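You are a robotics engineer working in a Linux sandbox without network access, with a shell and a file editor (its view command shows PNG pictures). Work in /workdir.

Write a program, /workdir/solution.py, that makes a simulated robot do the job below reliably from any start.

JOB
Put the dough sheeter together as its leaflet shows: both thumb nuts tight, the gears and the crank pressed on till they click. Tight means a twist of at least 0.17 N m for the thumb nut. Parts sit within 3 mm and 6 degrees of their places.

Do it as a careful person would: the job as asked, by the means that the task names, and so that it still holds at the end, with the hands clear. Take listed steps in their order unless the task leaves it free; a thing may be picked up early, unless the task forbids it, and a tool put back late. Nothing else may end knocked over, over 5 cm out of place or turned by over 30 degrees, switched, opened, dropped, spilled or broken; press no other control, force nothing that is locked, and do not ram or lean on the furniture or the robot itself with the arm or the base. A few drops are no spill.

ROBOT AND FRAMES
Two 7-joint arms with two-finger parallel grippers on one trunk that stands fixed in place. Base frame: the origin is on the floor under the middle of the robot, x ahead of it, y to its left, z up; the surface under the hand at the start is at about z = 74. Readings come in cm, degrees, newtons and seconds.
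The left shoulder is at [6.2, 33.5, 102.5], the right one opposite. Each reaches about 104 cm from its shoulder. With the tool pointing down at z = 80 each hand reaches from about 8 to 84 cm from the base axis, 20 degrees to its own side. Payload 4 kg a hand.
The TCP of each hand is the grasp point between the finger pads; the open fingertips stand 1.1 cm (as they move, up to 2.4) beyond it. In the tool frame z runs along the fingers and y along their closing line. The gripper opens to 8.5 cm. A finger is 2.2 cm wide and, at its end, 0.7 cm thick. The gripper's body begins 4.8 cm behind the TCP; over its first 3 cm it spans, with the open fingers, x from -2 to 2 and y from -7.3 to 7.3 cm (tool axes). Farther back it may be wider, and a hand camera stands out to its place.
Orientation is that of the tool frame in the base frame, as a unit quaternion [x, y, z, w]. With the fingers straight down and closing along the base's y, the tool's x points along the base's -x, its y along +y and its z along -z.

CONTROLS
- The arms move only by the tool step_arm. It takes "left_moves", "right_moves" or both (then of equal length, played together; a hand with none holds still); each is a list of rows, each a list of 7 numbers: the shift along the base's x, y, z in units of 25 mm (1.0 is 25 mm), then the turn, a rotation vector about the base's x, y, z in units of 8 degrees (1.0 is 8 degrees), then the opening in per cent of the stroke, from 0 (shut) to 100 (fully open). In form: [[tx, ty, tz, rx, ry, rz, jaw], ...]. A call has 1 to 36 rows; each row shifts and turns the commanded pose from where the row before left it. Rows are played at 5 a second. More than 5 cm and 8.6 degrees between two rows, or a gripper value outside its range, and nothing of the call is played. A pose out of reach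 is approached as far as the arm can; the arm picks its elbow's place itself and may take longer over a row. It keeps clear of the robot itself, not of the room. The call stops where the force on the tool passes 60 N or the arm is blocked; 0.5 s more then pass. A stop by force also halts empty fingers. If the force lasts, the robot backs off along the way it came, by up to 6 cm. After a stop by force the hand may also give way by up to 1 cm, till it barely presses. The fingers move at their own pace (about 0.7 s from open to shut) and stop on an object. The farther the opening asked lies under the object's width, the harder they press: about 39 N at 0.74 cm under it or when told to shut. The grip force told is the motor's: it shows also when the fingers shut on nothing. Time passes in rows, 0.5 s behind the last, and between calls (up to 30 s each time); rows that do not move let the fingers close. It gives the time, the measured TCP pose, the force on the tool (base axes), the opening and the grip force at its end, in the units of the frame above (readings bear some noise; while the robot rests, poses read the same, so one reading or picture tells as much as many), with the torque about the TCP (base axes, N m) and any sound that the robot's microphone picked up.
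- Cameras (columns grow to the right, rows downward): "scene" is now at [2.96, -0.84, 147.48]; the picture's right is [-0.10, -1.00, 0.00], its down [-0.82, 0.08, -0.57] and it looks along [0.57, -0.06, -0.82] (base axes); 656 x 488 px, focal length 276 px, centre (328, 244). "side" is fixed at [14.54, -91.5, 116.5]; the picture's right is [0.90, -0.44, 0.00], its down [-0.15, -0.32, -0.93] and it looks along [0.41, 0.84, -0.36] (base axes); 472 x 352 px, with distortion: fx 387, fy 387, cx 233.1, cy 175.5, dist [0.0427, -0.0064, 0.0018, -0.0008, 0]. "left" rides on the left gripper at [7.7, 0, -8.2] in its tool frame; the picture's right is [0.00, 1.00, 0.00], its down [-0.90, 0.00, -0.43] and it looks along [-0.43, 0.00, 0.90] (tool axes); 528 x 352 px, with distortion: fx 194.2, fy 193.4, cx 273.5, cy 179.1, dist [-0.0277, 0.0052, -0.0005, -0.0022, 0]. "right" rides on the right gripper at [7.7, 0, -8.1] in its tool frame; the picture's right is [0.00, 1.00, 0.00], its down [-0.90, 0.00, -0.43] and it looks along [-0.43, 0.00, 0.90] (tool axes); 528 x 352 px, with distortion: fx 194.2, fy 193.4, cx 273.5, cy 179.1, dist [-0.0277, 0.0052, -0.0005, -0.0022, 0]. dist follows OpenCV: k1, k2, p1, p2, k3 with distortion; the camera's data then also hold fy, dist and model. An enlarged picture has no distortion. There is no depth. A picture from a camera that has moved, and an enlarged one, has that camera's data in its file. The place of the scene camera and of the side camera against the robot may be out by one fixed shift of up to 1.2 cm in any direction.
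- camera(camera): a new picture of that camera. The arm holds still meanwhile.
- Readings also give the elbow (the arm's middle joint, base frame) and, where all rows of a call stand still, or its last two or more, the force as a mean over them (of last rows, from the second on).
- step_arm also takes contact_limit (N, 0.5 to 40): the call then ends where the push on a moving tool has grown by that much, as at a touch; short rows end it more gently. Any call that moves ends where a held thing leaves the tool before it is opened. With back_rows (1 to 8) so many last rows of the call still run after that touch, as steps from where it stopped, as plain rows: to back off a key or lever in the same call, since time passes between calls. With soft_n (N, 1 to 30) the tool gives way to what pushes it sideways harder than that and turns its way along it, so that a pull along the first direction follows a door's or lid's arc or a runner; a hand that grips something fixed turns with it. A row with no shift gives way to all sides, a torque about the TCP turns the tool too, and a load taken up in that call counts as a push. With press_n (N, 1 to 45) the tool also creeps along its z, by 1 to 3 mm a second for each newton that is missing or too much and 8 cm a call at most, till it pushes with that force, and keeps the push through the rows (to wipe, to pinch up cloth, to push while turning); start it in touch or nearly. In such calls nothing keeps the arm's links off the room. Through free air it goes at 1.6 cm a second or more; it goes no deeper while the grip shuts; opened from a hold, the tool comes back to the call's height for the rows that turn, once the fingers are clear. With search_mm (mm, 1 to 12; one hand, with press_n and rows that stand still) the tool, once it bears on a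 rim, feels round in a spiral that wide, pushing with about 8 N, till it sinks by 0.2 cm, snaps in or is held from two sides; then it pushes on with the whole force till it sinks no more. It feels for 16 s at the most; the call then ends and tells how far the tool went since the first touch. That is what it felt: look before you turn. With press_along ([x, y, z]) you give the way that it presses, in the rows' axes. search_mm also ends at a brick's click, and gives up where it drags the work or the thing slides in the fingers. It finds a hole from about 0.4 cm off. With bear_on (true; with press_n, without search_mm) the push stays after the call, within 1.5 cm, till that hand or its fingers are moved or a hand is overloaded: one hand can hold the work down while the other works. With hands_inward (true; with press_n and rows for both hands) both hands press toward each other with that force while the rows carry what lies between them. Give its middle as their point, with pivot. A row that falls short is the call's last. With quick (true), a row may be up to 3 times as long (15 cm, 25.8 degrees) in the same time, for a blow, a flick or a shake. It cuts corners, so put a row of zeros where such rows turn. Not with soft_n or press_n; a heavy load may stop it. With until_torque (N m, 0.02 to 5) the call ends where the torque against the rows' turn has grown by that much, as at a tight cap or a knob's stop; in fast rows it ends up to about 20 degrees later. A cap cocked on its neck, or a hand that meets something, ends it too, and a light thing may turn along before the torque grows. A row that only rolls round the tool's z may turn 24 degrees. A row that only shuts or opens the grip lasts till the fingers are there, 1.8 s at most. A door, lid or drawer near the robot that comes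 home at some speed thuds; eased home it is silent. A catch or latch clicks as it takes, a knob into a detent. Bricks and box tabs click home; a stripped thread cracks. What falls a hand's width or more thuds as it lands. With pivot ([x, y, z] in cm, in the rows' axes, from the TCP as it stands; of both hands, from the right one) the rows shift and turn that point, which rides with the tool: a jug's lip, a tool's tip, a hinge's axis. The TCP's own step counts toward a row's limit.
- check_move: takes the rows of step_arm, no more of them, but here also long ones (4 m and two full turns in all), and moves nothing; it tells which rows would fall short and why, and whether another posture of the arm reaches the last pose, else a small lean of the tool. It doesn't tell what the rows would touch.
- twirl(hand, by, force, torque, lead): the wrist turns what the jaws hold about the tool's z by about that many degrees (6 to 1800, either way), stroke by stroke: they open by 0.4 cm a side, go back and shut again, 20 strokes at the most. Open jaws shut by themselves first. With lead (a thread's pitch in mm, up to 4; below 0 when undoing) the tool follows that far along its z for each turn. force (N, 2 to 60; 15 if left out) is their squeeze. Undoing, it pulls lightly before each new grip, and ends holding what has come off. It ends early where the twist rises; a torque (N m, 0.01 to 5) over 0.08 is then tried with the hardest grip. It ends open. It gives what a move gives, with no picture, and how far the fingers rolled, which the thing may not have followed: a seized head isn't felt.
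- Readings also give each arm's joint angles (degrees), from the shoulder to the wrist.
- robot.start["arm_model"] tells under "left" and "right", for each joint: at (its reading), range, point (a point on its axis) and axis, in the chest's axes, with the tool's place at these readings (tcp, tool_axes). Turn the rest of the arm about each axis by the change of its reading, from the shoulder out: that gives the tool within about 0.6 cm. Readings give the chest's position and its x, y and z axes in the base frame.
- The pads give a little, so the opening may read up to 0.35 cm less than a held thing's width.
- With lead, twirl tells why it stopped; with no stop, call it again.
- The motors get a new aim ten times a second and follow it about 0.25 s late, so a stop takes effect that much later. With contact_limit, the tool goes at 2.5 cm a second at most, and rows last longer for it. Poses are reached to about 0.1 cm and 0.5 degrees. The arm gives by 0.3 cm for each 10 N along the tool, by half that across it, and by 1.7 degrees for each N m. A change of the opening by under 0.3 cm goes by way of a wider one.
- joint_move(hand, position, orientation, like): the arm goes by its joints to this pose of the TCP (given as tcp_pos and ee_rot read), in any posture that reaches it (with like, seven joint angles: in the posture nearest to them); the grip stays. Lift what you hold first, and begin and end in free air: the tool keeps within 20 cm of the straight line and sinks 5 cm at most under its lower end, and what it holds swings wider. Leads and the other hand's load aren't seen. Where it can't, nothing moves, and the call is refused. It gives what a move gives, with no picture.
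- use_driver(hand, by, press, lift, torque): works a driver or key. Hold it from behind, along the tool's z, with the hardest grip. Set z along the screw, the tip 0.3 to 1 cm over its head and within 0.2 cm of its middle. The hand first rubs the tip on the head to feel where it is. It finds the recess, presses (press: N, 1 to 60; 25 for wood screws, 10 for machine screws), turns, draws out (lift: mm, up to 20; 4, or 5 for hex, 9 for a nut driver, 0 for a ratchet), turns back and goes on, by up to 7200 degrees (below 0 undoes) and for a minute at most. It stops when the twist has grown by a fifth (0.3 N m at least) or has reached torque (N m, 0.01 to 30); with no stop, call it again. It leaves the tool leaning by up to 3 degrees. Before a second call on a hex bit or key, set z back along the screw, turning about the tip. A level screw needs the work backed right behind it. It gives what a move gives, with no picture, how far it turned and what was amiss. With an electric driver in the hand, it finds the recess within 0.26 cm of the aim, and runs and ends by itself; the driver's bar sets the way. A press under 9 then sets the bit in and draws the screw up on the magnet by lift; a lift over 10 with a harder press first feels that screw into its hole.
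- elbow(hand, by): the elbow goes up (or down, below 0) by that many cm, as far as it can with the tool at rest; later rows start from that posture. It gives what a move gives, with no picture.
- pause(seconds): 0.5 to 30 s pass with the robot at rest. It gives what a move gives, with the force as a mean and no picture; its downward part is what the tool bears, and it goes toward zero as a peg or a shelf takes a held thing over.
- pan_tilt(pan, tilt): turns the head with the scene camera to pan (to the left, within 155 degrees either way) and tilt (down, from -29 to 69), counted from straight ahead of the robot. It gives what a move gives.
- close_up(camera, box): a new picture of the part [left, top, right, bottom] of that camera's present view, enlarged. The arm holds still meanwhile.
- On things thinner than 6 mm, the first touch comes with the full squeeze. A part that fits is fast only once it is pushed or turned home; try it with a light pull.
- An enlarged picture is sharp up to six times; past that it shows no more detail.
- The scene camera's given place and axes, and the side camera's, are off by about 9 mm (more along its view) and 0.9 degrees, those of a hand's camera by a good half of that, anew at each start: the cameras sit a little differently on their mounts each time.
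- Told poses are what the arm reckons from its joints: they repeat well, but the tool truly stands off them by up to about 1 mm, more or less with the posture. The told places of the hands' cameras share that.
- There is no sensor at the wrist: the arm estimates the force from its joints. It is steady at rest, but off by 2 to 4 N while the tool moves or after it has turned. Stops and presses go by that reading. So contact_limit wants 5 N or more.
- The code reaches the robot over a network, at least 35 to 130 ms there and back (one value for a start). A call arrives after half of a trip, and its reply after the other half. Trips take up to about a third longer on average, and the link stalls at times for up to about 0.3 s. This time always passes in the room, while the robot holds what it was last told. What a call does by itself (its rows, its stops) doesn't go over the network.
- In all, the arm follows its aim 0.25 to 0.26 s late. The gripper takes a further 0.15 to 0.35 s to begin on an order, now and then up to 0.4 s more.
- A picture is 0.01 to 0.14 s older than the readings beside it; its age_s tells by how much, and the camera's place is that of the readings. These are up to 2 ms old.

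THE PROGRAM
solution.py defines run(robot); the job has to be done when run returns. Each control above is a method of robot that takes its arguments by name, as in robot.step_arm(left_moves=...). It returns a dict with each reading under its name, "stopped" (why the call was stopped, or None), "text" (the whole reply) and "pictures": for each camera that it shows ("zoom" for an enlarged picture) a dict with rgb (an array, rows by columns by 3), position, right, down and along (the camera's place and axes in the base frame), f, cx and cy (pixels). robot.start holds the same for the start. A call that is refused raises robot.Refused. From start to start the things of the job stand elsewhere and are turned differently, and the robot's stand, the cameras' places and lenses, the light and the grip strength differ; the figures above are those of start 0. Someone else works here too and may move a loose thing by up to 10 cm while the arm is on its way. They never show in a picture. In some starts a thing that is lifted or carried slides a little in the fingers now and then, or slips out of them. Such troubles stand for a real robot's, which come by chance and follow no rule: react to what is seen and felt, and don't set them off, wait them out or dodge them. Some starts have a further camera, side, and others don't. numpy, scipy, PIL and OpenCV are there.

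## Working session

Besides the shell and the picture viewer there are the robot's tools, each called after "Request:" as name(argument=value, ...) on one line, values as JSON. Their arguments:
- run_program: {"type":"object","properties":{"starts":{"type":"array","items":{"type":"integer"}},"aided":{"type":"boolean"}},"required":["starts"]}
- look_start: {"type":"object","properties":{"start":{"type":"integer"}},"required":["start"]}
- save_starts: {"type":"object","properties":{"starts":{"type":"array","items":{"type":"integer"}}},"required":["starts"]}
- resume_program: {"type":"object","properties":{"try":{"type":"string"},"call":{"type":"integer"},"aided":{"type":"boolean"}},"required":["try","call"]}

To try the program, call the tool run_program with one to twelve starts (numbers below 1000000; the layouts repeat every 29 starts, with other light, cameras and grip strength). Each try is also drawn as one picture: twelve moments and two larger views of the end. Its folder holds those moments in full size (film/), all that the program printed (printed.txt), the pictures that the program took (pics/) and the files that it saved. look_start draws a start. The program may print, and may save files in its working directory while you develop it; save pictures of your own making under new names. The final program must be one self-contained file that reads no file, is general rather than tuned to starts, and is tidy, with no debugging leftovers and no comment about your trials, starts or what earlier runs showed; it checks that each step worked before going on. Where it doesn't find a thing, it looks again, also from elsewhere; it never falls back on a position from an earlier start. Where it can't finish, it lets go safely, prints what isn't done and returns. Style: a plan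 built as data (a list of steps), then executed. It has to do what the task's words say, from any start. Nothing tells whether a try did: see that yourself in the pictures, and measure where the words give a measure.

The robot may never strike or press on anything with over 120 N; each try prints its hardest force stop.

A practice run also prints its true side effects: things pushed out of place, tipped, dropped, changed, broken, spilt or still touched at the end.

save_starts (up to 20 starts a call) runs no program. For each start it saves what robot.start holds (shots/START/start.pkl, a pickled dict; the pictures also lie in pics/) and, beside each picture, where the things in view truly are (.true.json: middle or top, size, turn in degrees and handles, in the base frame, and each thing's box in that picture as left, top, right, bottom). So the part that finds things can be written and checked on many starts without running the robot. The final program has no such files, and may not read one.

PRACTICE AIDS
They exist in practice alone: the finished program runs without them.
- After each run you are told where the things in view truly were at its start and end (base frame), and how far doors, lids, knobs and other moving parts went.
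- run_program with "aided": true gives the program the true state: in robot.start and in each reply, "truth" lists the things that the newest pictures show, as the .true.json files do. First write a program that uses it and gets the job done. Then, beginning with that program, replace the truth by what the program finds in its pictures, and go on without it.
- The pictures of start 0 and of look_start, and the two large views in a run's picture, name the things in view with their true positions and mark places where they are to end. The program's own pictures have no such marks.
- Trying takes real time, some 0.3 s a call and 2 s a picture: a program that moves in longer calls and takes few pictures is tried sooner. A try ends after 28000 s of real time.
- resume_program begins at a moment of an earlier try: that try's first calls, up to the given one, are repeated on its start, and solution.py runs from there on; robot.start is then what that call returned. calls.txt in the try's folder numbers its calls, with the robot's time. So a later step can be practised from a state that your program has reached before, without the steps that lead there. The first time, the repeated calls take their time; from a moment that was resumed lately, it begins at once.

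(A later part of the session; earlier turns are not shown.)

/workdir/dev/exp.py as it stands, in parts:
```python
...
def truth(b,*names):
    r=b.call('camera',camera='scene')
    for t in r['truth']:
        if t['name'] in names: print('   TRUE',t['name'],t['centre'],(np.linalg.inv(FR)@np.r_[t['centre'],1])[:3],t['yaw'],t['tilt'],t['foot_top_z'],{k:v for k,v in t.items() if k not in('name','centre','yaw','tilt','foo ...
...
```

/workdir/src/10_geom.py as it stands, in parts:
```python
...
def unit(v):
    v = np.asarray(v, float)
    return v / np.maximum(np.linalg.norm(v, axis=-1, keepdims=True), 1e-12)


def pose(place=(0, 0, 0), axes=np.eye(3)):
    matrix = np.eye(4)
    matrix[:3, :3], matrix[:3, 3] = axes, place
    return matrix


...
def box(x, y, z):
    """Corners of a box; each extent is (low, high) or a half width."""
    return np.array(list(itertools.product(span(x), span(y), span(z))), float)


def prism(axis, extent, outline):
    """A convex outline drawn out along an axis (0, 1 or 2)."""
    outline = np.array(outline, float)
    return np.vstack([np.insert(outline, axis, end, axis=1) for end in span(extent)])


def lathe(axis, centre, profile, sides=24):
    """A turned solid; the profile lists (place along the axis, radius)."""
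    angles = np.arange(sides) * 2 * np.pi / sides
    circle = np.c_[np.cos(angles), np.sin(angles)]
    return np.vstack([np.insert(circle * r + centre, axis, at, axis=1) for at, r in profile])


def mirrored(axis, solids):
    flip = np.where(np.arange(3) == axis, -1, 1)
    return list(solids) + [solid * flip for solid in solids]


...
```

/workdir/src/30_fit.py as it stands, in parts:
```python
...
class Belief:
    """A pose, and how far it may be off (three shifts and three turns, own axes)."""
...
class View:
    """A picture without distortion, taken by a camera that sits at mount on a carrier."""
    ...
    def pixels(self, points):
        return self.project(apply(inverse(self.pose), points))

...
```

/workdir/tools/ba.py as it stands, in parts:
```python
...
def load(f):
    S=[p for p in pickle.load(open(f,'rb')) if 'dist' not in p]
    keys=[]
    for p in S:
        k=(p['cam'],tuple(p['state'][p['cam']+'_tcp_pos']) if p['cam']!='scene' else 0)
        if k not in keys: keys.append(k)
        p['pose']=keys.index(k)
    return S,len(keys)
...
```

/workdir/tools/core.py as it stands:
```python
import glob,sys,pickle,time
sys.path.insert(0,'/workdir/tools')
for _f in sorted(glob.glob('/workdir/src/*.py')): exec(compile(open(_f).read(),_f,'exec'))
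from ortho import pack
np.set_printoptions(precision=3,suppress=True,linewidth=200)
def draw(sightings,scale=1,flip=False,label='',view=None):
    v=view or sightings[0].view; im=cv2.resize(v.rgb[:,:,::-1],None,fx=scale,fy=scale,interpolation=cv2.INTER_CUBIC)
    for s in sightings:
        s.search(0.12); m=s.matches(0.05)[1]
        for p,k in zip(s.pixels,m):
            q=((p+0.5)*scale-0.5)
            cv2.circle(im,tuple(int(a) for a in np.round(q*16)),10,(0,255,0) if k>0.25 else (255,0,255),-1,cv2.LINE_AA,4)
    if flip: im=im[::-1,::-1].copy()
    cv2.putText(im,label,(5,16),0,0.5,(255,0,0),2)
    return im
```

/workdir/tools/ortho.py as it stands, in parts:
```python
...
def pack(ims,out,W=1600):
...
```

```bash
cd /workdir && cat tools/fit_frame.py | head -60; cat tools/fit_parts.py | head -80; cat tools/fit_more.py | head -70; cat tools/truth.py; cat tools/ortho.py; cat tools/mont.py
```

```text
from pfit import *
def frame(bx0=-11,bx1=13.8,by=6.4,bz=1.0,br=0.15,u0=9.4,u1=10.6,wb=6.0,wt=4.0,top=14.5,sw=1.25,cw=1.5,cz=14.0,sz=8.0,lw=0.75,lc=0.95,lcz=7.6,lz=6.3,lbw=0.45,lbz=6.6,py=2.65,pr=.35,pz=15.4,pt=15.8,ptr=.22,sr=.35,sz1=15.7,tr=.3,st=17.8,
          kx0=4.8,kx1=6.6,ky0=3.3,ky1=5.0,ky2=8.8,kz0=8.0,kz1=8.7,qx=5.7,qy=6.0,qr=.28,qz=9.4,qt=9.8,qtr=.15,cx1=8.6,cx0=8.25,cy1=1.55,cy0=1.25,ch=1.9,gx1=13.2,gx0=10.9,gxi=12.95,gy1=3.5,gy0=3.2,gz=4.3,gf=3.3,gxa=10.7):
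    U=(u0,u1); wz=lambda z: wb+(wt-wb)*(z-bz)/(top-bz)
    cheek=[prism(0,U,both_sides([(wb,bz),(wz(lz),lz)]))]+mirrored(1,[prism(0,U,[(lbw,lz),(wz(lz),lz),(wz(lbz),lbz),(lw,lbz)]),prism(0,U,[(lw,lbz),(wz(lbz),lbz),(wz(sz),sz),(lc,sz),(lw,lcz)]),prism(0,U,[(sw,sz),(wz(sz),sz),(wt,top),(cw,top),(sw,cz)]),
       box((kx0,u0),(ky0,ky1),(kz0,kz1)),box((kx0,kx1),(ky1,ky2),(kz0,kz1)),lathe(2,(qx,qy),[(kz1,qr),(qz,qr),(qt,qtr)],16)])
    cheek+=[lathe(2,((u0+u1)/2,-py),[(top,pr),(pz,pr),(pt,ptr)],16),lathe(2,((u0+u1)/2,py),[(top,sr),(sz1,sr)],16),lathe(2,((u0+u1)/2,py),[(sz1,tr),(st,tr)],16),box((cx0,cx1),cy0,(bz,ch))]
    S=mirrored(0,cheek)+[np.vstack([box((bx0,bx1),by,(br,bz-br)),box((bx0+br,bx1-br),by-br,(0,bz))])]+mirrored(1,[box(cx1,(cy0,cy1),(bz,ch)),box((gxa,gx1),(gy0,gy1),(gf,gz))])+[box((gxa,gx1),gy1,(bz,gf)),box((gxa,gx0),gy0,(gf,gz)),box((gxi,gx1),gy0,(gf,gz))]
    return dict(solids=S,spacing=0.4)
def defaults(f):
    import inspect
    return {k:float(v.default) for k,v in inspect.signature(f).parameters.items()}
if __name__=='__main__':
    M=mounts9(); V,C=views('/workdir/runs/005_start9/shots.pkl',M)
    b=Belief(pose([44,2.8,74])@turn(Z*-99)@shift(-1.4),[1,1,0,0,0,2])
    t=time.time();P,S=pfit(frame,defaults(frame),V,[b],C+list(M.values()));print(time.time()-t)
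    for h in M: print(h,difference(M[h].prior,M[h].pose),M[h].pose[:3,3])
    print(np.array([c.pose[:3,3]-c.prior[:3,3] for c in C]).T)
    pickle.dump({h:M[h].pose for h in M},open('/workdir/data/mounts9.pkl','wb'))
    pack([draw([s for s in S if s.view is V[k]],1.5,True,str(k)) for k in (34,45,69,66,72,39)],'a')
from pfit import *
def rbox(x,y,z,r):
    x,y,z=map(span,(x,y,z)); o=[]
    for c in itertools.product((0,1),repeat=3):
        s=np.array(c)*2-1; m=np.array([x[c[0]],y[c[1]],z[c[2]]])-s*r
        o+=[m+s*r*unit(d) for d in itertools.product((0,1),repeat=3) if any(d)]
    return np.array(o)
def rim(axis,c,at,r,sg=1): return lathe(axis,c,[(at,r)],16),np.eye(3)[axis]*sg
def scraper(L=8,w=1.08,h=.9,b=.36,h2=1.17,h3=3.2,t=.08,H=3.7):
    return dict(solids=[prism(0,L,both_sides([(w,0),(w,h),(b,h2)])),prism(0,L,both_sides([(b,h2),(b,h3),(t,H)]))])
def tie(L=10.9,w=1,h=.8,hl=4.5,hw=.85,H=2.2,r=.3,hx=9.8,hr=.48):
    return dict(solids=[box(L,w,(0,h)),rbox(hl,hw,(h,H),r)],rims=[rim(2,(s*hx,0),h,hr) for s in(1,-1)])
def blue(L=8.7,r=2,e0=-10.8,sr=.7,e1=11.1,gr=.55,e2=12.4,c=.1):
    return dict(solids=[lathe(0,(0,0),[(-L,r),(L,r)],32),lathe(0,(0,0),[(e0,sr-c),(e0+c,sr),(e1,sr)]),lathe(0,(0,0),[(e1,gr),(e2-c,gr),(e2,gr-c)])])
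def steel(L=8.7,r=2,e0=-10.8,sr=.7,e1=11.1,gr=.55,e2=12.4,c=.1,cl=9.1,cr=.85,e3=14.9,kr=.4):
    return dict(solids=blue(L,r,e0,sr,e1,gr,e2,c)['solids']+[lathe(0,(0,0),[(-cl,cr),(cl,cr)]),lathe(0,(0,0),[(e2,kr),(e3-c,kr),(e3,kr-c)])])
def block(x1=1,x0=.68,y1=1.6,y0=1.2,H=3.7,nw=.75,nz=2.6,nb=.45,nbz=2.9,cw=.92,cz=3.35):
    S=[box(x1,y0,(0,nz))]+mirrored(1,[prism(0,x1,[(nb,nz),(y0,nz),(y0,nbz),(nw,nbz)]),prism(0,x1,[(nw,nbz),(y0,nbz),(y0,H),(cw,H),(nw,cz)])]+mirrored(0,[box((x0,x1),(y0,y1),(0,H))]))
    return dict(solids=S,spacing=.2)
def cap(x=1,y=3.6,z0=2.3,z1=3.0,tx=.55,ty=1.15,kx=.95,ky=.95,H=4.4,r=.2,hy=2.7,hr=.48):
    return dict(solids=[box(x,y,(z0,z1)),box(tx,ty,(0,z0)),rbox(kx,ky,(z1,H),r)],rims=[rim(2,(0,s*hy),z1,hr) for s in(1,-1)],spacing=.2)
def nut(r=1.2,z0=.5,H=1.9,c=.1,br=.9,hr=.42):
    return dict(solids=[lathe(2,(0,0),[(z0,r-c),(z0+c,r),(H-c,r),(H,r-c)]),lathe(2,(0,0),[(0,br),(z0,br)])],rims=[rim(2,(0,0),H,hr)],spacing=.2)
def shelf(L=8.2,l=7.9,w=3.5,t=.25,H=2,cw=2.9,cz=1.4,hx=5.6,hr=.38):
    return dict(solids=[box(l,w,(0,t))]+mirrored(0,[prism(0,(l,L),both_sides([(w,0),(w,cz),(cw,H)]))]),rims=[rim(2,(s*hx,0),t,hr) for s in(1,-1)])
def guard(x=.95,y=2.9,h=10.3,t=.2,ty=2.7,tz=10.1,kx0=-.5,kx1=.5,ky=1.5,H=12.4,r=.25,sw=.55,sh=3.9):
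    return dict(solids=mirrored(1,[box((-x,x-t),(ty,y),(0,tz)),box((x-t,x),(sw,y),(0,sh))])+[box((x-t,x),y,(sh,tz)),box(x,y,(tz,h)),rbox((kx0,kx1),ky,(h,H),r)])
def crank(hr=.9,hl=1.7,a1=2.2,aw=.75,y0=-.65,y1=5.9,ar=5.4,kr=.9,kl=5.4,c=.25,br=.42):
    return dict(solids=[lathe(0,(0,0),[(0,hr),(hl,hr)]),box((hl,a1),(y0,y1),aw),lathe(0,(ar,0),[(a1,kr-c),(a1+c,kr),(kl-c,kr),(kl,kr-c)])],rims=[rim(0,(0,0),0,br,-1)],spacing=.2)
def gear(r=2.05,t=.6,br=.6):
    return dict(solids=[lathe(0,(0,0),[(-t,r),(t,r)],32)],rims=[rim(0,(0,0),s*t,br,s) for s in (1,-1)],spacing=.2)
def caprack(x=3.1,xi=1.35,y=4,h=2.8,t=.4):
    return dict(solids=[box(x,y,(0,t))]+mirrored(0,[box((xi,x),y,(t,h))]))
def gearrack(x=3.8,y0=-8,y1=7,t=.3,gx=2,gy=1.1,gi=.7,gh=1.9,px=3.2,py0=-6.5,py1=-4.1,ph=1.3,w=.17):
    S=[box(x,(y0,y1),(0,t))]+[s+[0,d,0] for d in (0,4.8) for s in mirrored(1,[box(gx,(gi,gy),(t,gh))])]+mirrored(0,[box((px-w,px),(py0+w,py1-w),(t,ph))])+[box(px,(py0,py0+w),(t,ph)),box(px,(py1-w,py1),(t,ph))]
    return dict(solids=S,bulk=[lathe(1,(0.1,2.5),[(d-.6,2.1),(d+.6,2.1)]) for d in (0,4.8)])
def B(x,y,yaw,z=0,sp=(.3,.3,0,0,0,2)): return Belief(pose([x,y,74+z])@turn(Z*yaw),sp)
if __name__=='__main__':
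    M=mounts9(); V,C=views('/workdir/runs/006_start9/shots.pkl',M)
    for c in C: c.spread[3:]=0
    import fit_frame
    scr=[(Shape(**fit_frame.frame()),pose([44.18,4,74])@turn(Z*-99.2),.3)]
    ims=[]
    for m,bs,vs,show in [(scraper,[B(47.1,40.8,-5)],range(30),10),(tie,[B(37.4,34.1,-172)],range(30),11),(blue,[B(45.5,27.5,0,2.5,(.3,.3,.1,0,0,2))],range(30),13),(steel,[B(45.5,20.5,0,2.5,(.3,.3,.1,0,0,2))],range(30),13),
        (block,[B(28.5,-11.6,-35),B(25.6,-23.7,98)],range(30,75),61),(cap,[B(28.2,-3.7,15),B(26.4,6.3,25)],range(30,75),60),(nut,[B(36.1,-14.3,0,0,(.3,.3,0,0,0,0))],range(45,75),73),(shelf,[B(42.4,-26.9,-14),B(34.9,-40.7,154)],range(75,100),79),
        (guard,[B(58.3,-45.8,-128)],range(84,108),106),(crank,[B(51.1,-35.65,-83,.9,(.3,.3,.1,2,2,2))],[85,87,89,91,93,95,101,103,105,107],93),(gear,[B(56.6,-22.4,90,2.5,(.3,.3,.2,0,2,2)),B(56.6,-17.6,90,2.5,(.3,.3,.2,0,2,2))],range(84,108),92),(caprack,[B(32,8,0,0,(1,1,0,0,0,2))],range(30,75),38),(gearrack,[B(56.5,-22.4,0)],range(84,108),88)]:
        W=[V[k] for k in vs]
        P,S=pfit(m,defaults(m),W,bs,list({v.carrier for v in W}),scr,reaches=(.8,.5,.3,.2,.1) if m is caprack else (.25,.2,.12,.08,.06),sp=.2)
        ims.append(draw([s for s in S if s.view is V[show]],1,True,m.__name__,V[show]))
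    pack(ims,'a')
from fit_parts import *
def crank(hr=1,hl=1.65,a1=2.1,aw=.9,y0=-.8,y0b=-.3,aw0=.6,y1=5.6,y1b=4.9,aw1=.45,ar=5.0,kr=1.0,kl=5.6,c=.4,k0=.6,kc=.4,br=.58):
    return dict(solids=[lathe(0,(0,0),[(0,hr),(hl,hr)]),prism(0,(hl,a1),[(y,s*w) for y,w in [(y0,aw0),(y0b,aw),(y1b,aw),(y1,aw1)] for s in (1,-1)]),lathe(0,(ar,0),[(a1,k0),(a1+kc,kr),(kl-c,kr),(kl-.3*c,kr-.3*c),(kl,kr-c)])],rims=[rim(0,(0,0),0,br,-1)],spacing=.2)
def leaflet(w=20,L=28,t=.3):
    return dict(solids=[box((0,t),w,(0,L))],spacing=.6)
M=mounts9(); V,C=views('/workdir/runs/014_start9/shots.pkl',M)
W=V[4:9]
P,S=pfit(crank,defaults(crank),W,[B(51.07,-35.62,-82.85,1,(.3,.3,0,0,0,2))],list({v.carrier for v in W}),[],reaches=(.3,.25,.2,.12,.08,.06),sp=.2)
ims=[draw([s],1,True) for s in S]
raw=pickle.load(open('/workdir/runs/007_start9/shots.pkl','rb'))
V,C=views('/workdir/runs/007_start9/shots.pkl',M)
print([v is not None for v in V])
cs={15:[(89,31),(331,30),(348,204),(84,221)],19:[(695-525,432-390),(898-525,456-390),(851-525,664-390),(655-525,554-390)],21:[(29,843-780),(271,791-780),(304,925-780),(111,1050-780)]}
Q=np.array([tri([(V[k],*cs[k][i]) for k in cs],0.8) for i in range(4)]); print(Q,[np.linalg.norm(Q[i]-Q[i-1]) for i in range(4)])
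y=unit(Q[0]+Q[3]-Q[1]-Q[2]); z=unit(Q[0]+Q[1]-Q[2]-Q[3]); R=Rotation.from_matrix(np.c_[np.cross(y,z),y,z]).as_matrix()
W=[V[k] for k in (15,19,20,21)]
P,S=pfit(leaflet,dict(w=np.linalg.norm(Q[0]-Q[1])/2,L=np.linalg.norm(Q[1]-Q[2]),t=.3),W,[Belief(pose((Q[2]+Q[3])/2,R),[1,1,1,2,2,2])],[],[],reaches=(1,.6,.3,.2),sp=1)
ims+=[draw([s],1,True) for s in S]
pack(ims,'a')
import json,glob
def truth(s):
    out=[]
    for f in sorted(glob.glob(f'/workdir/shots/{s}/pics/*.true.json')):
        for t in json.load(open(f))['things']:
            if not any(o['name']==t['name'] and o['centre']==t['centre'] for o in out): out.append(t)
    return out
import sys; sys.path.insert(0,'/workdir/tools')
from mont import *
import pickle
from scipy.spatial.transform import Rotation as Ro
def ortho(p,org,yaw,ax,val,ur,vr,ppc=50,grid=1.0):
    R=Ro.from_euler('z',yaw,degrees=True).as_matrix()
    a,b=[i for i in range(3) if i!='xyz'.index(ax)]
    u=np.arange(ur[0],ur[1],1/ppc); v=np.arange(vr[1],vr[0],-1/ppc)
    P=np.zeros((len(v),len(u),3)); P[...,a]=u[None]; P[...,b]=v[:,None]; P[...,'xyz'.index(ax)]=val
    c=(P@R.T+org-p['O'])@p['C']; m=(c[...,:2]/c[...,2:]*p['K'][0]+p['K'][1:]).astype(np.float32)
    im=cv2.remap(p['rgb'][:,:,::-1],m[...,0],m[...,1],cv2.INTER_CUBIC); o=im.copy()
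    for g in np.arange(np.ceil(ur[0]/grid)*grid,ur[1],grid):
        x=int(round((g-ur[0])*ppc)); cv2.line(o,(x,0),(x,len(v)),(255,255,0),1)
    for g in np.arange(np.ceil(vr[0]/grid)*grid,vr[1],grid):
        y=int(round((vr[1]-g)*ppc)); cv2.line(o,(0,y),(len(u),y),(255,255,0),1)
    im=cv2.addWeighted(im,0.65,o,0.35,0)
    for g in range(int(np.ceil(ur[0])),int(ur[1])+1): cv2.putText(im,str(g),(int((g-ur[0])*ppc)+1,len(v)-3),0,0.4,(255,0,0),1)
    for g in range(int(np.ceil(vr[0])),int(vr[1])+1): cv2.putText(im,str(g),(1,int((vr[1]-g)*ppc)-1),0,0.4,(255,0,0),1)
    cv2.putText(im,f'{ax}={val}',(25,14),0,0.5,(255,0,255),1)
    return im
def pack(ims,out,W=1600):
    rows=[];cur=[]
    for i in ims:
        if cur and sum(c.shape[1]+4 for c in cur)+i.shape[1]>W: rows.append(cur);cur=[]
        cur.append(i)
    rows.append(cur)
    o=np.zeros((sum(max(c.shape[0] for c in r)+4 for r in rows),max(sum(c.shape[1]+4 for c in r) for r in rows),3),np.uint8);y=0
    for r in rows:
        x=0
        for c in r: o[y:y+c.shape[0],x:x+c.shape[1]]=c; x+=c.shape[1]+4
        y+=max(c.shape[0] for c in r)+4
    cv2.imwrite('/workdir/view/'+out+'.png',o)
import sys, cv2, numpy as np
def mont(files, out, cols=3, scale=1.0):
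    ims=[cv2.imread(f) if isinstance(f,str) else f for f in files]
    ims=[cv2.resize(i,None,fx=scale,fy=scale,interpolation=cv2.INTER_CUBIC if scale>1 else cv2.INTER_AREA) for i in ims]
    h=max(i.shape[0] for i in ims); w=max(i.shape[1] for i in ims)
    rows=(len(ims)+cols-1)//cols
    o=np.zeros((rows*h,cols*w,3),np.uint8)
    for k,i in enumerate(ims):
        r,c=divmod(k,cols); o[r*h:r*h+i.shape[0],c*w:c*w+i.shape[1]]=i
    cv2.imwrite(out,o)
if __name__=='__main__':
    mont(sys.argv[4:],sys.argv[1],int(sys.argv[2]),float(sys.argv[3]))
```

```bash
cd /workdir && cat > tools/mosaic.py <<'EOF'
import glob,pickle,cv2,numpy as np
def survey(s):
    f=glob.glob('/workdir/runs/01[567]_start%d/survey.pkl'%s)[0]
    return pickle.load(open(f,'rb'))
def stitch(tiles):
    f=tiles[0]['f']
    lo=np.min([[-t['cx'],-t['cy']] for t in tiles],0); hi=np.max([[t['rgb'].shape[1]-t['cx'],t['rgb'].shape[0]-t['cy']] for t in tiles],0)
    W,H=np.round(hi-lo).astype(int); im=np.zeros((H,W,3),np.uint8)
    for t in tiles:
        x,y=np.round(-np.array([t['cx'],t['cy']])-lo).astype(int); h,w=t['rgb'].shape[:2]; im[y:y+h,x:x+w]=t['rgb']
    return dict(tiles[0],rgb=im,cx=-lo[0],cy=-lo[1])
if __name__=='__main__':
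    o=survey(9)
    for t in o: print({k:(v.shape if k=='rgb' else v) for k,v in t.items()})
    for s in range(29):
        m=stitch(survey(s)[1:]); cv2.imwrite('/workdir/data/mosaic%d.png'%s,m['rgb'][:,:,::-1])
EOF
python3 tools/mosaic.py
```

```text
{'position': array([3.690e+00, 1.000e-02, 1.483e+02]), 'right': array([ 0.0012, -1.    ,  0.    ]), 'down': array([-0.7658, -0.0009, -0.643 ]), 'along': array([ 0.643 ,  0.0008, -0.7658]), 'f': 319.2, 'cx': 328.0, 'cy': 244.0, 'age_s': 0.03, 'rgb': (488, 656, 3)}
{'position': array([3.690e+00, 1.000e-02, 1.483e+02]), 'right': array([ 0.0012, -1.    ,  0.    ]), 'down': array([-0.7658, -0.001 , -0.643 ]), 'along': array([ 0.643 ,  0.0008, -0.7658]), 'f': 1276.9, 'cx': 1312.0, 'cy': 896.0, 'age_s': 0.021, 'rgb': (488, 656, 3)}
{'position': array([3.690e+00, 1.000e-02, 1.483e+02]), 'right': array([ 0.0013, -1.    ,  0.    ]), 'down': array([-0.7658, -0.001 , -0.643 ]), 'along': array([ 0.643 ,  0.0008, -0.7658]), 'f': 1276.9, 'cx': 656.0, 'cy': 896.0, 'age_s': 0.021, 'rgb': (488, 656, 3)}
{'position': array([3.690e+00, 1.000e-02, 1.483e+02]), 'right': array([ 0.0013, -1.    ,  0.    ]), 'down': array([-0.7658, -0.001 , -0.643 ]), 'along': array([ 0.643 ,  0.0008, -0.7658]), 'f': 1276.9, 'cx': 0.0, 'cy': 896.0, 'age_s': 0.045, 'rgb': (488, 656, 3)}
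{'position': array([3.690e+00, 1.000e-02, 1.483e+02]), 'right': array([ 0.0013, -1.    ,  0.    ]), 'down': array([-0.7658, -0.001 , -0.643 ]), 'along': array([ 0.643 ,  0.0008, -0.7658]), 'f': 1276.9, 'cx': -656.0, 'cy': 896.0, 'age_s': 0.035, 'rgb': (488, 656, 3)}
{'position': array([3.690e+00, 1.000e-02, 1.483e+02]), 'right': array([ 0.0013, -1.    ,  0.    ]), 'down': array([-0.7658, -0.001 , -0.643 ]), 'along': array([ 0.643 ,  0.0008, -0.7658]), 'f': 1276.9, 'cx': 1312.0, 'cy': 408.0, 'age_s': 0.035, 'rgb': (488, 656, 3)}
{'position': array([3.690e+00, 1.000e-02, 1.483e+02]), 'right': array([ 0.0013, -1.    ,  0.    ]), 'down': array([-0.7658, -0.001 , -0.643 ]), 'along': array([ 0.643 ,  0.0008, -0.7658]), 'f': 1276.9, 'cx': 656.0, 'cy': 408.0, 'age_s': 0.035, 'rgb': (488, 656, 3)}
{'position': array([3.690e+00, 1.000e-02, 1.483e+02]), 'right': array([ 0.0013, -1.    ,  0.    ]), 'down': array([-0.7658, -0.001 , -0.643 ]), 'along': array([ 0.643 ,  0.0008, -0.7658]), 'f': 1276.9, 'cx': 0.0, 'cy': 408.0, 'age_s': 0.026, 'rgb': (488, 656, 3)}
{'position': array([3.690e+00, 1.000e-02, 1.483e+02]), 'right': array([ 0.0013, -1.    ,  0.    ]), 'down': array([-0.7658, -0.001 , -0.643 ]), 'along': array([ 0.643 ,  0.0008, -0.7658]), 'f': 1276.9, 'cx': -656.0, 'cy': 408.0, 'age_s': 0.036, 'rgb': (488, 656, 3)}
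{'position': array([3.690e+00, 1.000e-02, 1.483e+02]), 'right': array([ 0.0013, -1.    ,  0.    ]), 'down': array([-0.7658, -0.001 , -0.643 ]), 'along': array([ 0.643 ,  0.0008, -0.7658]), 'f': 1276.9, 'cx': 1312.0, 'cy': -80.0, 'age_s': 0.036, 'rgb': (488, 656, 3)}
{'position': array([3.690e+00, 1.000e-02, 1.483e+02]), 'right': array([ 0.0013, -1.    ,  0.    ]), 'down': array([-0.7658, -0.001 , -0.643 ]), 'along': array([ 0.643 ,  0.0008, -0.7658]), 'f': 1276.9, 'cx': 656.0, 'cy': -80.0, 'age_s': 0.037, 'rgb': (488, 656, 3)}
{'position': array([3.690e+00, 1.000e-02, 1.483e+02]), 'right': array([ 0.0013, -1.    ,  0.    ]), 'down': array([-0.7658, -0.001 , -0.643 ]), 'along': array([ 0.643 ,  0.0008, -0.7658]), 'f': 1276.9, 'cx': 0.0, 'cy': -80.0, 'age_s': 0.037, 'rgb': (488, 656, 3)}
{'position': array([3.690e+00, 1.000e-02, 1.483e+02]), 'right': array([ 0.0013, -1.    ,  0.    ]), 'down': array([-0.7658, -0.001 , -0.643 ]), 'along': array([ 0.643 ,  0.0008, -0.7658]), 'f': 1276.9, 'cx': -656.0, 'cy': -80.0, 'age_s': 0.037, 'rgb': (488, 656, 3)}
```

View /workdir/data/mosaic9.png

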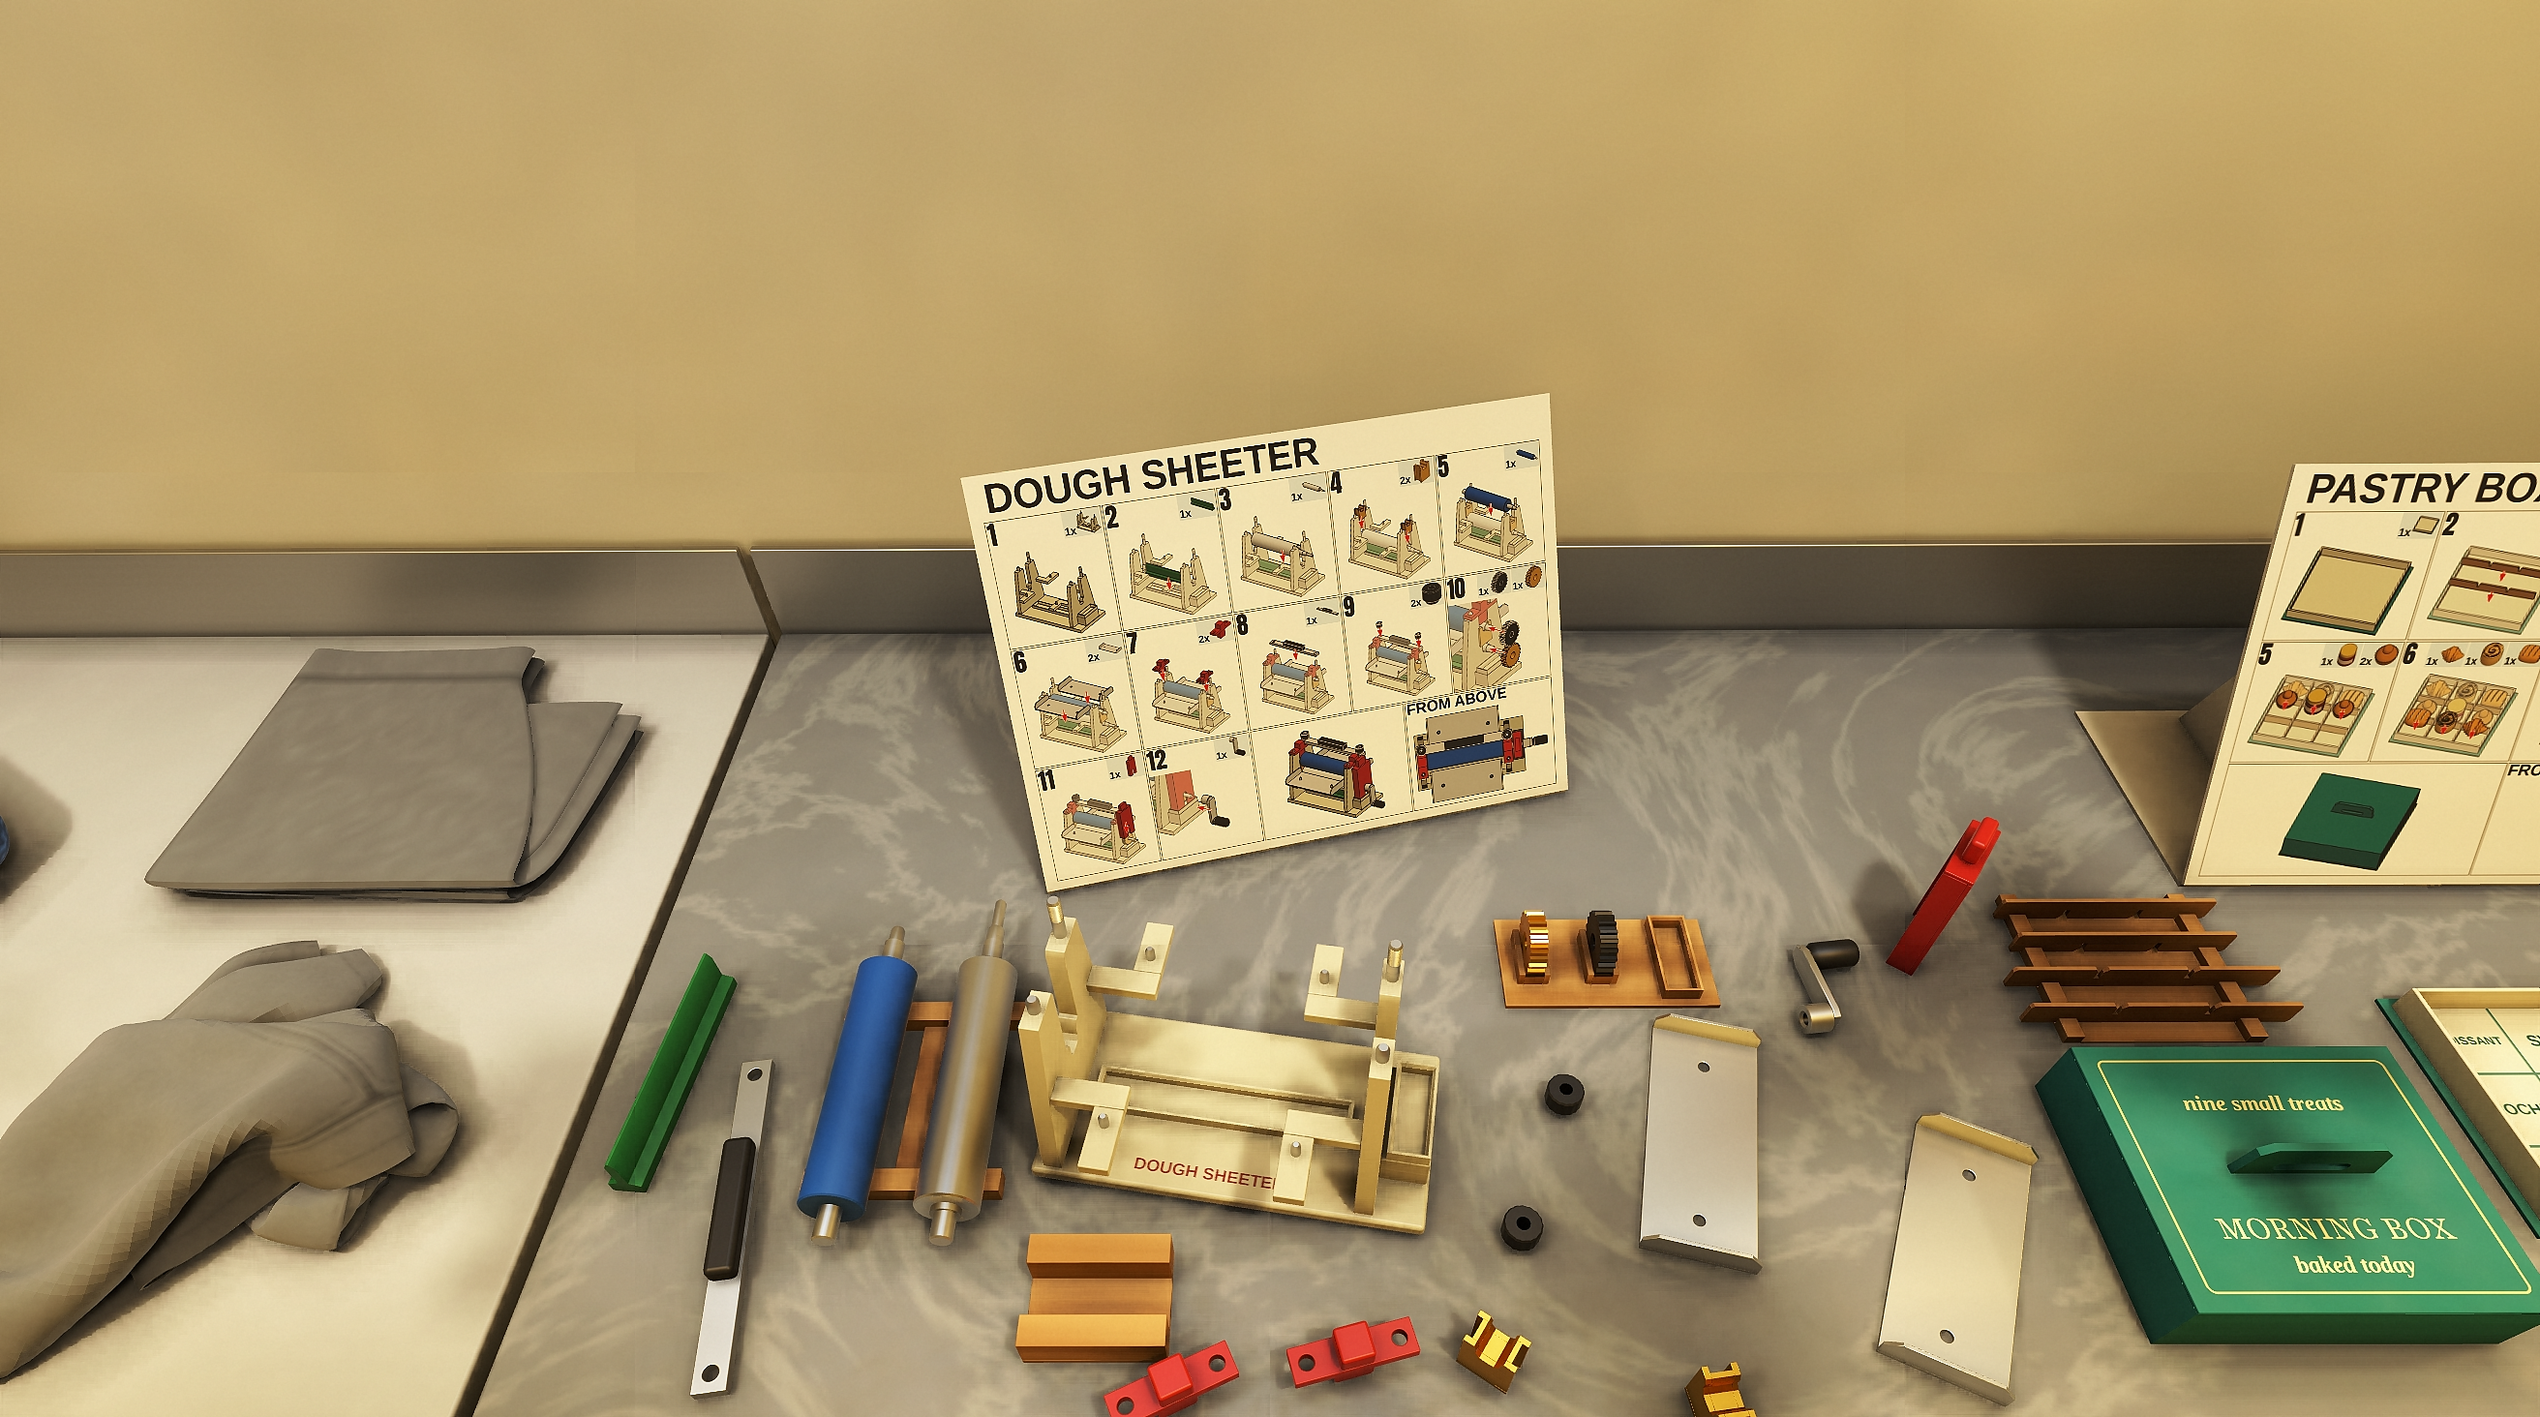

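```bash
cd /workdir && cat > /tmp/m.py <<'EOF'
import sys; sys.path.insert(0,'/workdir/tools')
from mosaic import *
from ortho import pack
def full(s):
    o=survey(s); m=stitch(o[1:]); w=o[0]
    big=cv2.resize(w['rgb'],None,fx=4,fy=4,interpolation=cv2.INTER_CUBIC); big[80:80+1464]=m['rgb']
    return dict(m,rgb=big,cy=m['cy']+80)
ims=[]
for s in range(29):
    m=full(s); f=m['f']; k=260/f
    M=np.array([[k,0,262-k*m['cx']],[0,k,115-k*m['cy']]])
    im=cv2.warpAffine(cv2.GaussianBlur(m['rgb'][:,:,::-1],(0,0),1.5),M,(524,280)); cv2.putText(im,str(s),(5,25),0,0.9,(255,0,0),2); ims.append(im)
pack(ims[:15],'a'); pack(ims[15:],'b')
EOF
python3 /tmp/m.py
```

```text
(no output)
```

View /workdir/view/a.png

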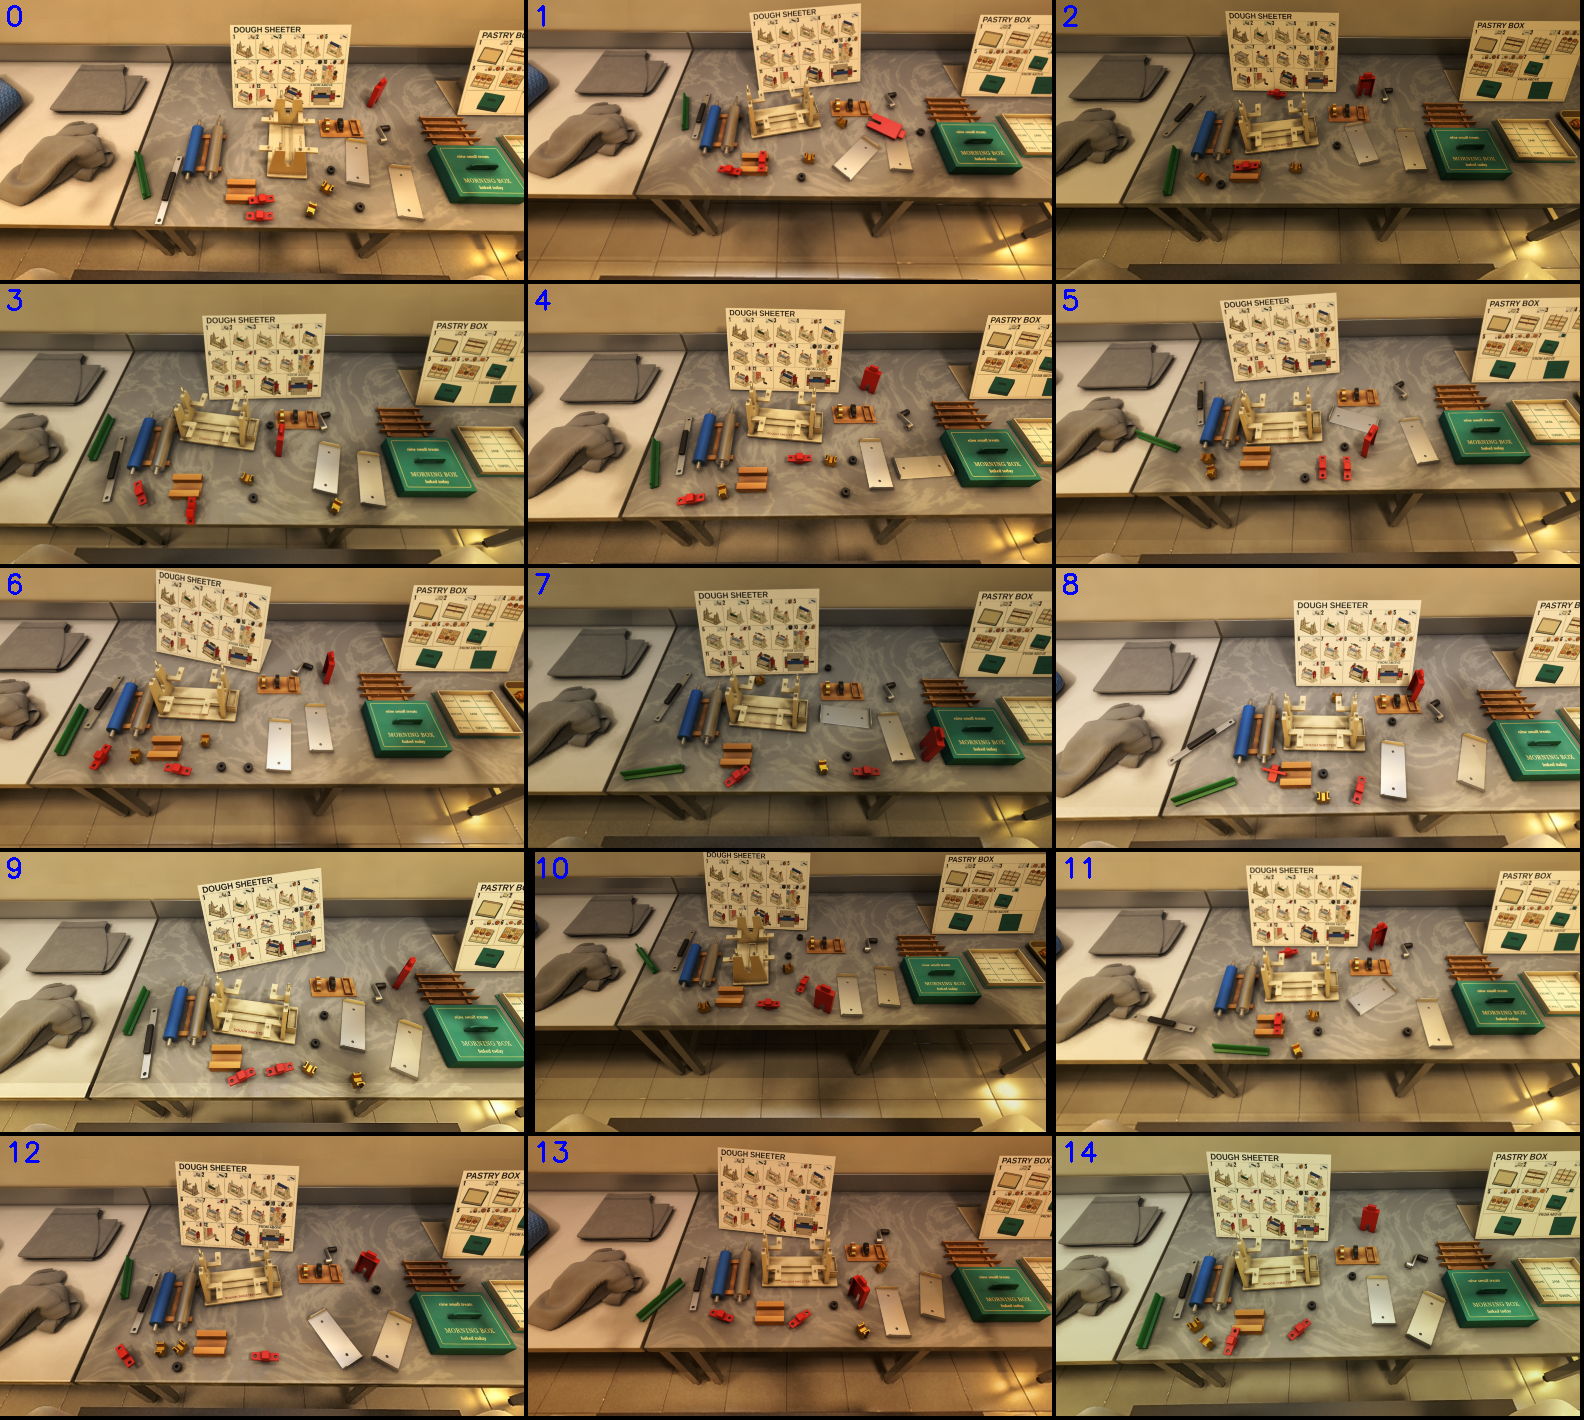

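View /workdir/view/b.png

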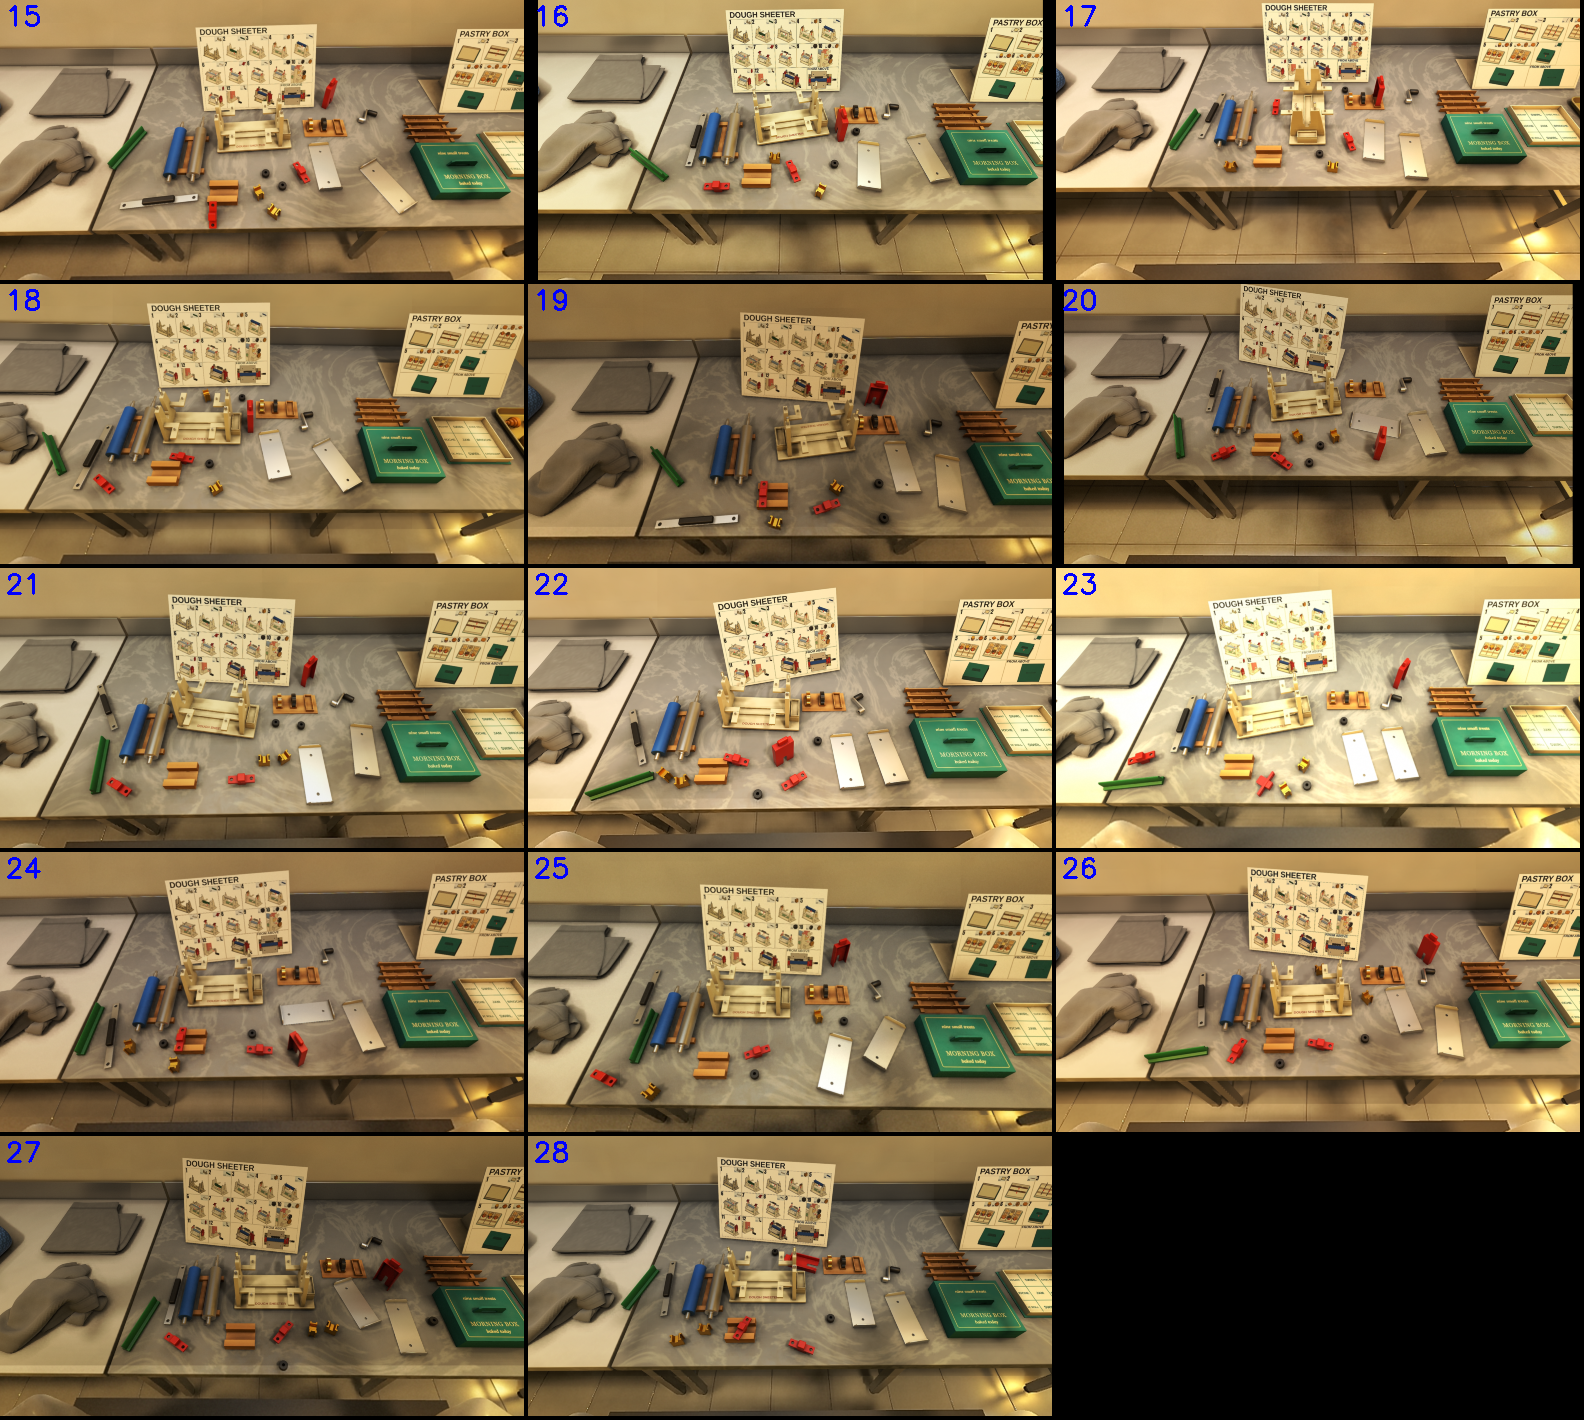

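```bash
cd /workdir && cat >> tools/mosaic.py <<'EOF'
def full(s):
    o=survey(s); m=stitch(o[1:]); w=o[0]
    big=cv2.resize(w['rgb'],None,fx=4,fy=4,interpolation=cv2.INTER_CUBIC); big[80:80+1464]=m['rgb']
    top=int(m['cy']+80-0.47*m['f']); bot=int(m['cy']+80+0.52*m['f'])
    return dict(m,rgb=big[top:bot].copy(),cy=m['cy']+80-top)
EOF
python3 - <<'EOF'
import re
p='/workdir/src/10_geom.py'; s=open(p).read()
s=s.replace('''def prism(axis''','''def rounded(x, y, z, radius):
    """A box with rounded edges."""
    corners = box(x, y, z)
    outward = np.sign(corners - corners.mean(0)) * radius
    return np.vstack([corners + outward * (unit(way) - 1) for way in box(*[(0, 1)] * 3)[1:]])


def prism(axis''')
s=s.replace('''def mirrored(''','''def rim(axis, centre, at, radius, way=1):
    """The mouth of a round hole, and the way it opens."""
    return lathe(axis, centre, [(at, radius)], 16), np.eye(3)[axis] * way


def mirrored(''')
open(p,'w').write(s)
EOF
cat > /tmp/m.py <<'EOF'
import sys; sys.path.insert(0,'/workdir/tools')
from core import *
from mosaic import full
def cam(p): return pose(p['position'],Rotation.from_matrix(np.c_[p['right'],p['down'],p['along']]).as_matrix())
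ims=[]
for s in (18,6,10):
    m=full(s); v=View(m,Belief(cam(m)),Belief(np.eye(4)))
    from truth import truth
    t=[t for t in truth(s) if t['name']=='black gear'][0]['centre']; print(t)
    c=v.pixels(np.array([t[0]-12,t[1]-38,76])).astype(int); print(c-[260,260])
    ims.append(m['rgb'][c[1]-260:c[1]+260,c[0]-260:c[0]+260,::-1])
pack(ims,'a')
EOF
python3 /tmp/m.py
```

```text
[61.6, -7.4, 76.5]
[1660  429]
[66.6, -7.4, 76.5]
[1586  314]
[76.6, -12.4, 76.5]
[1764  367]
```

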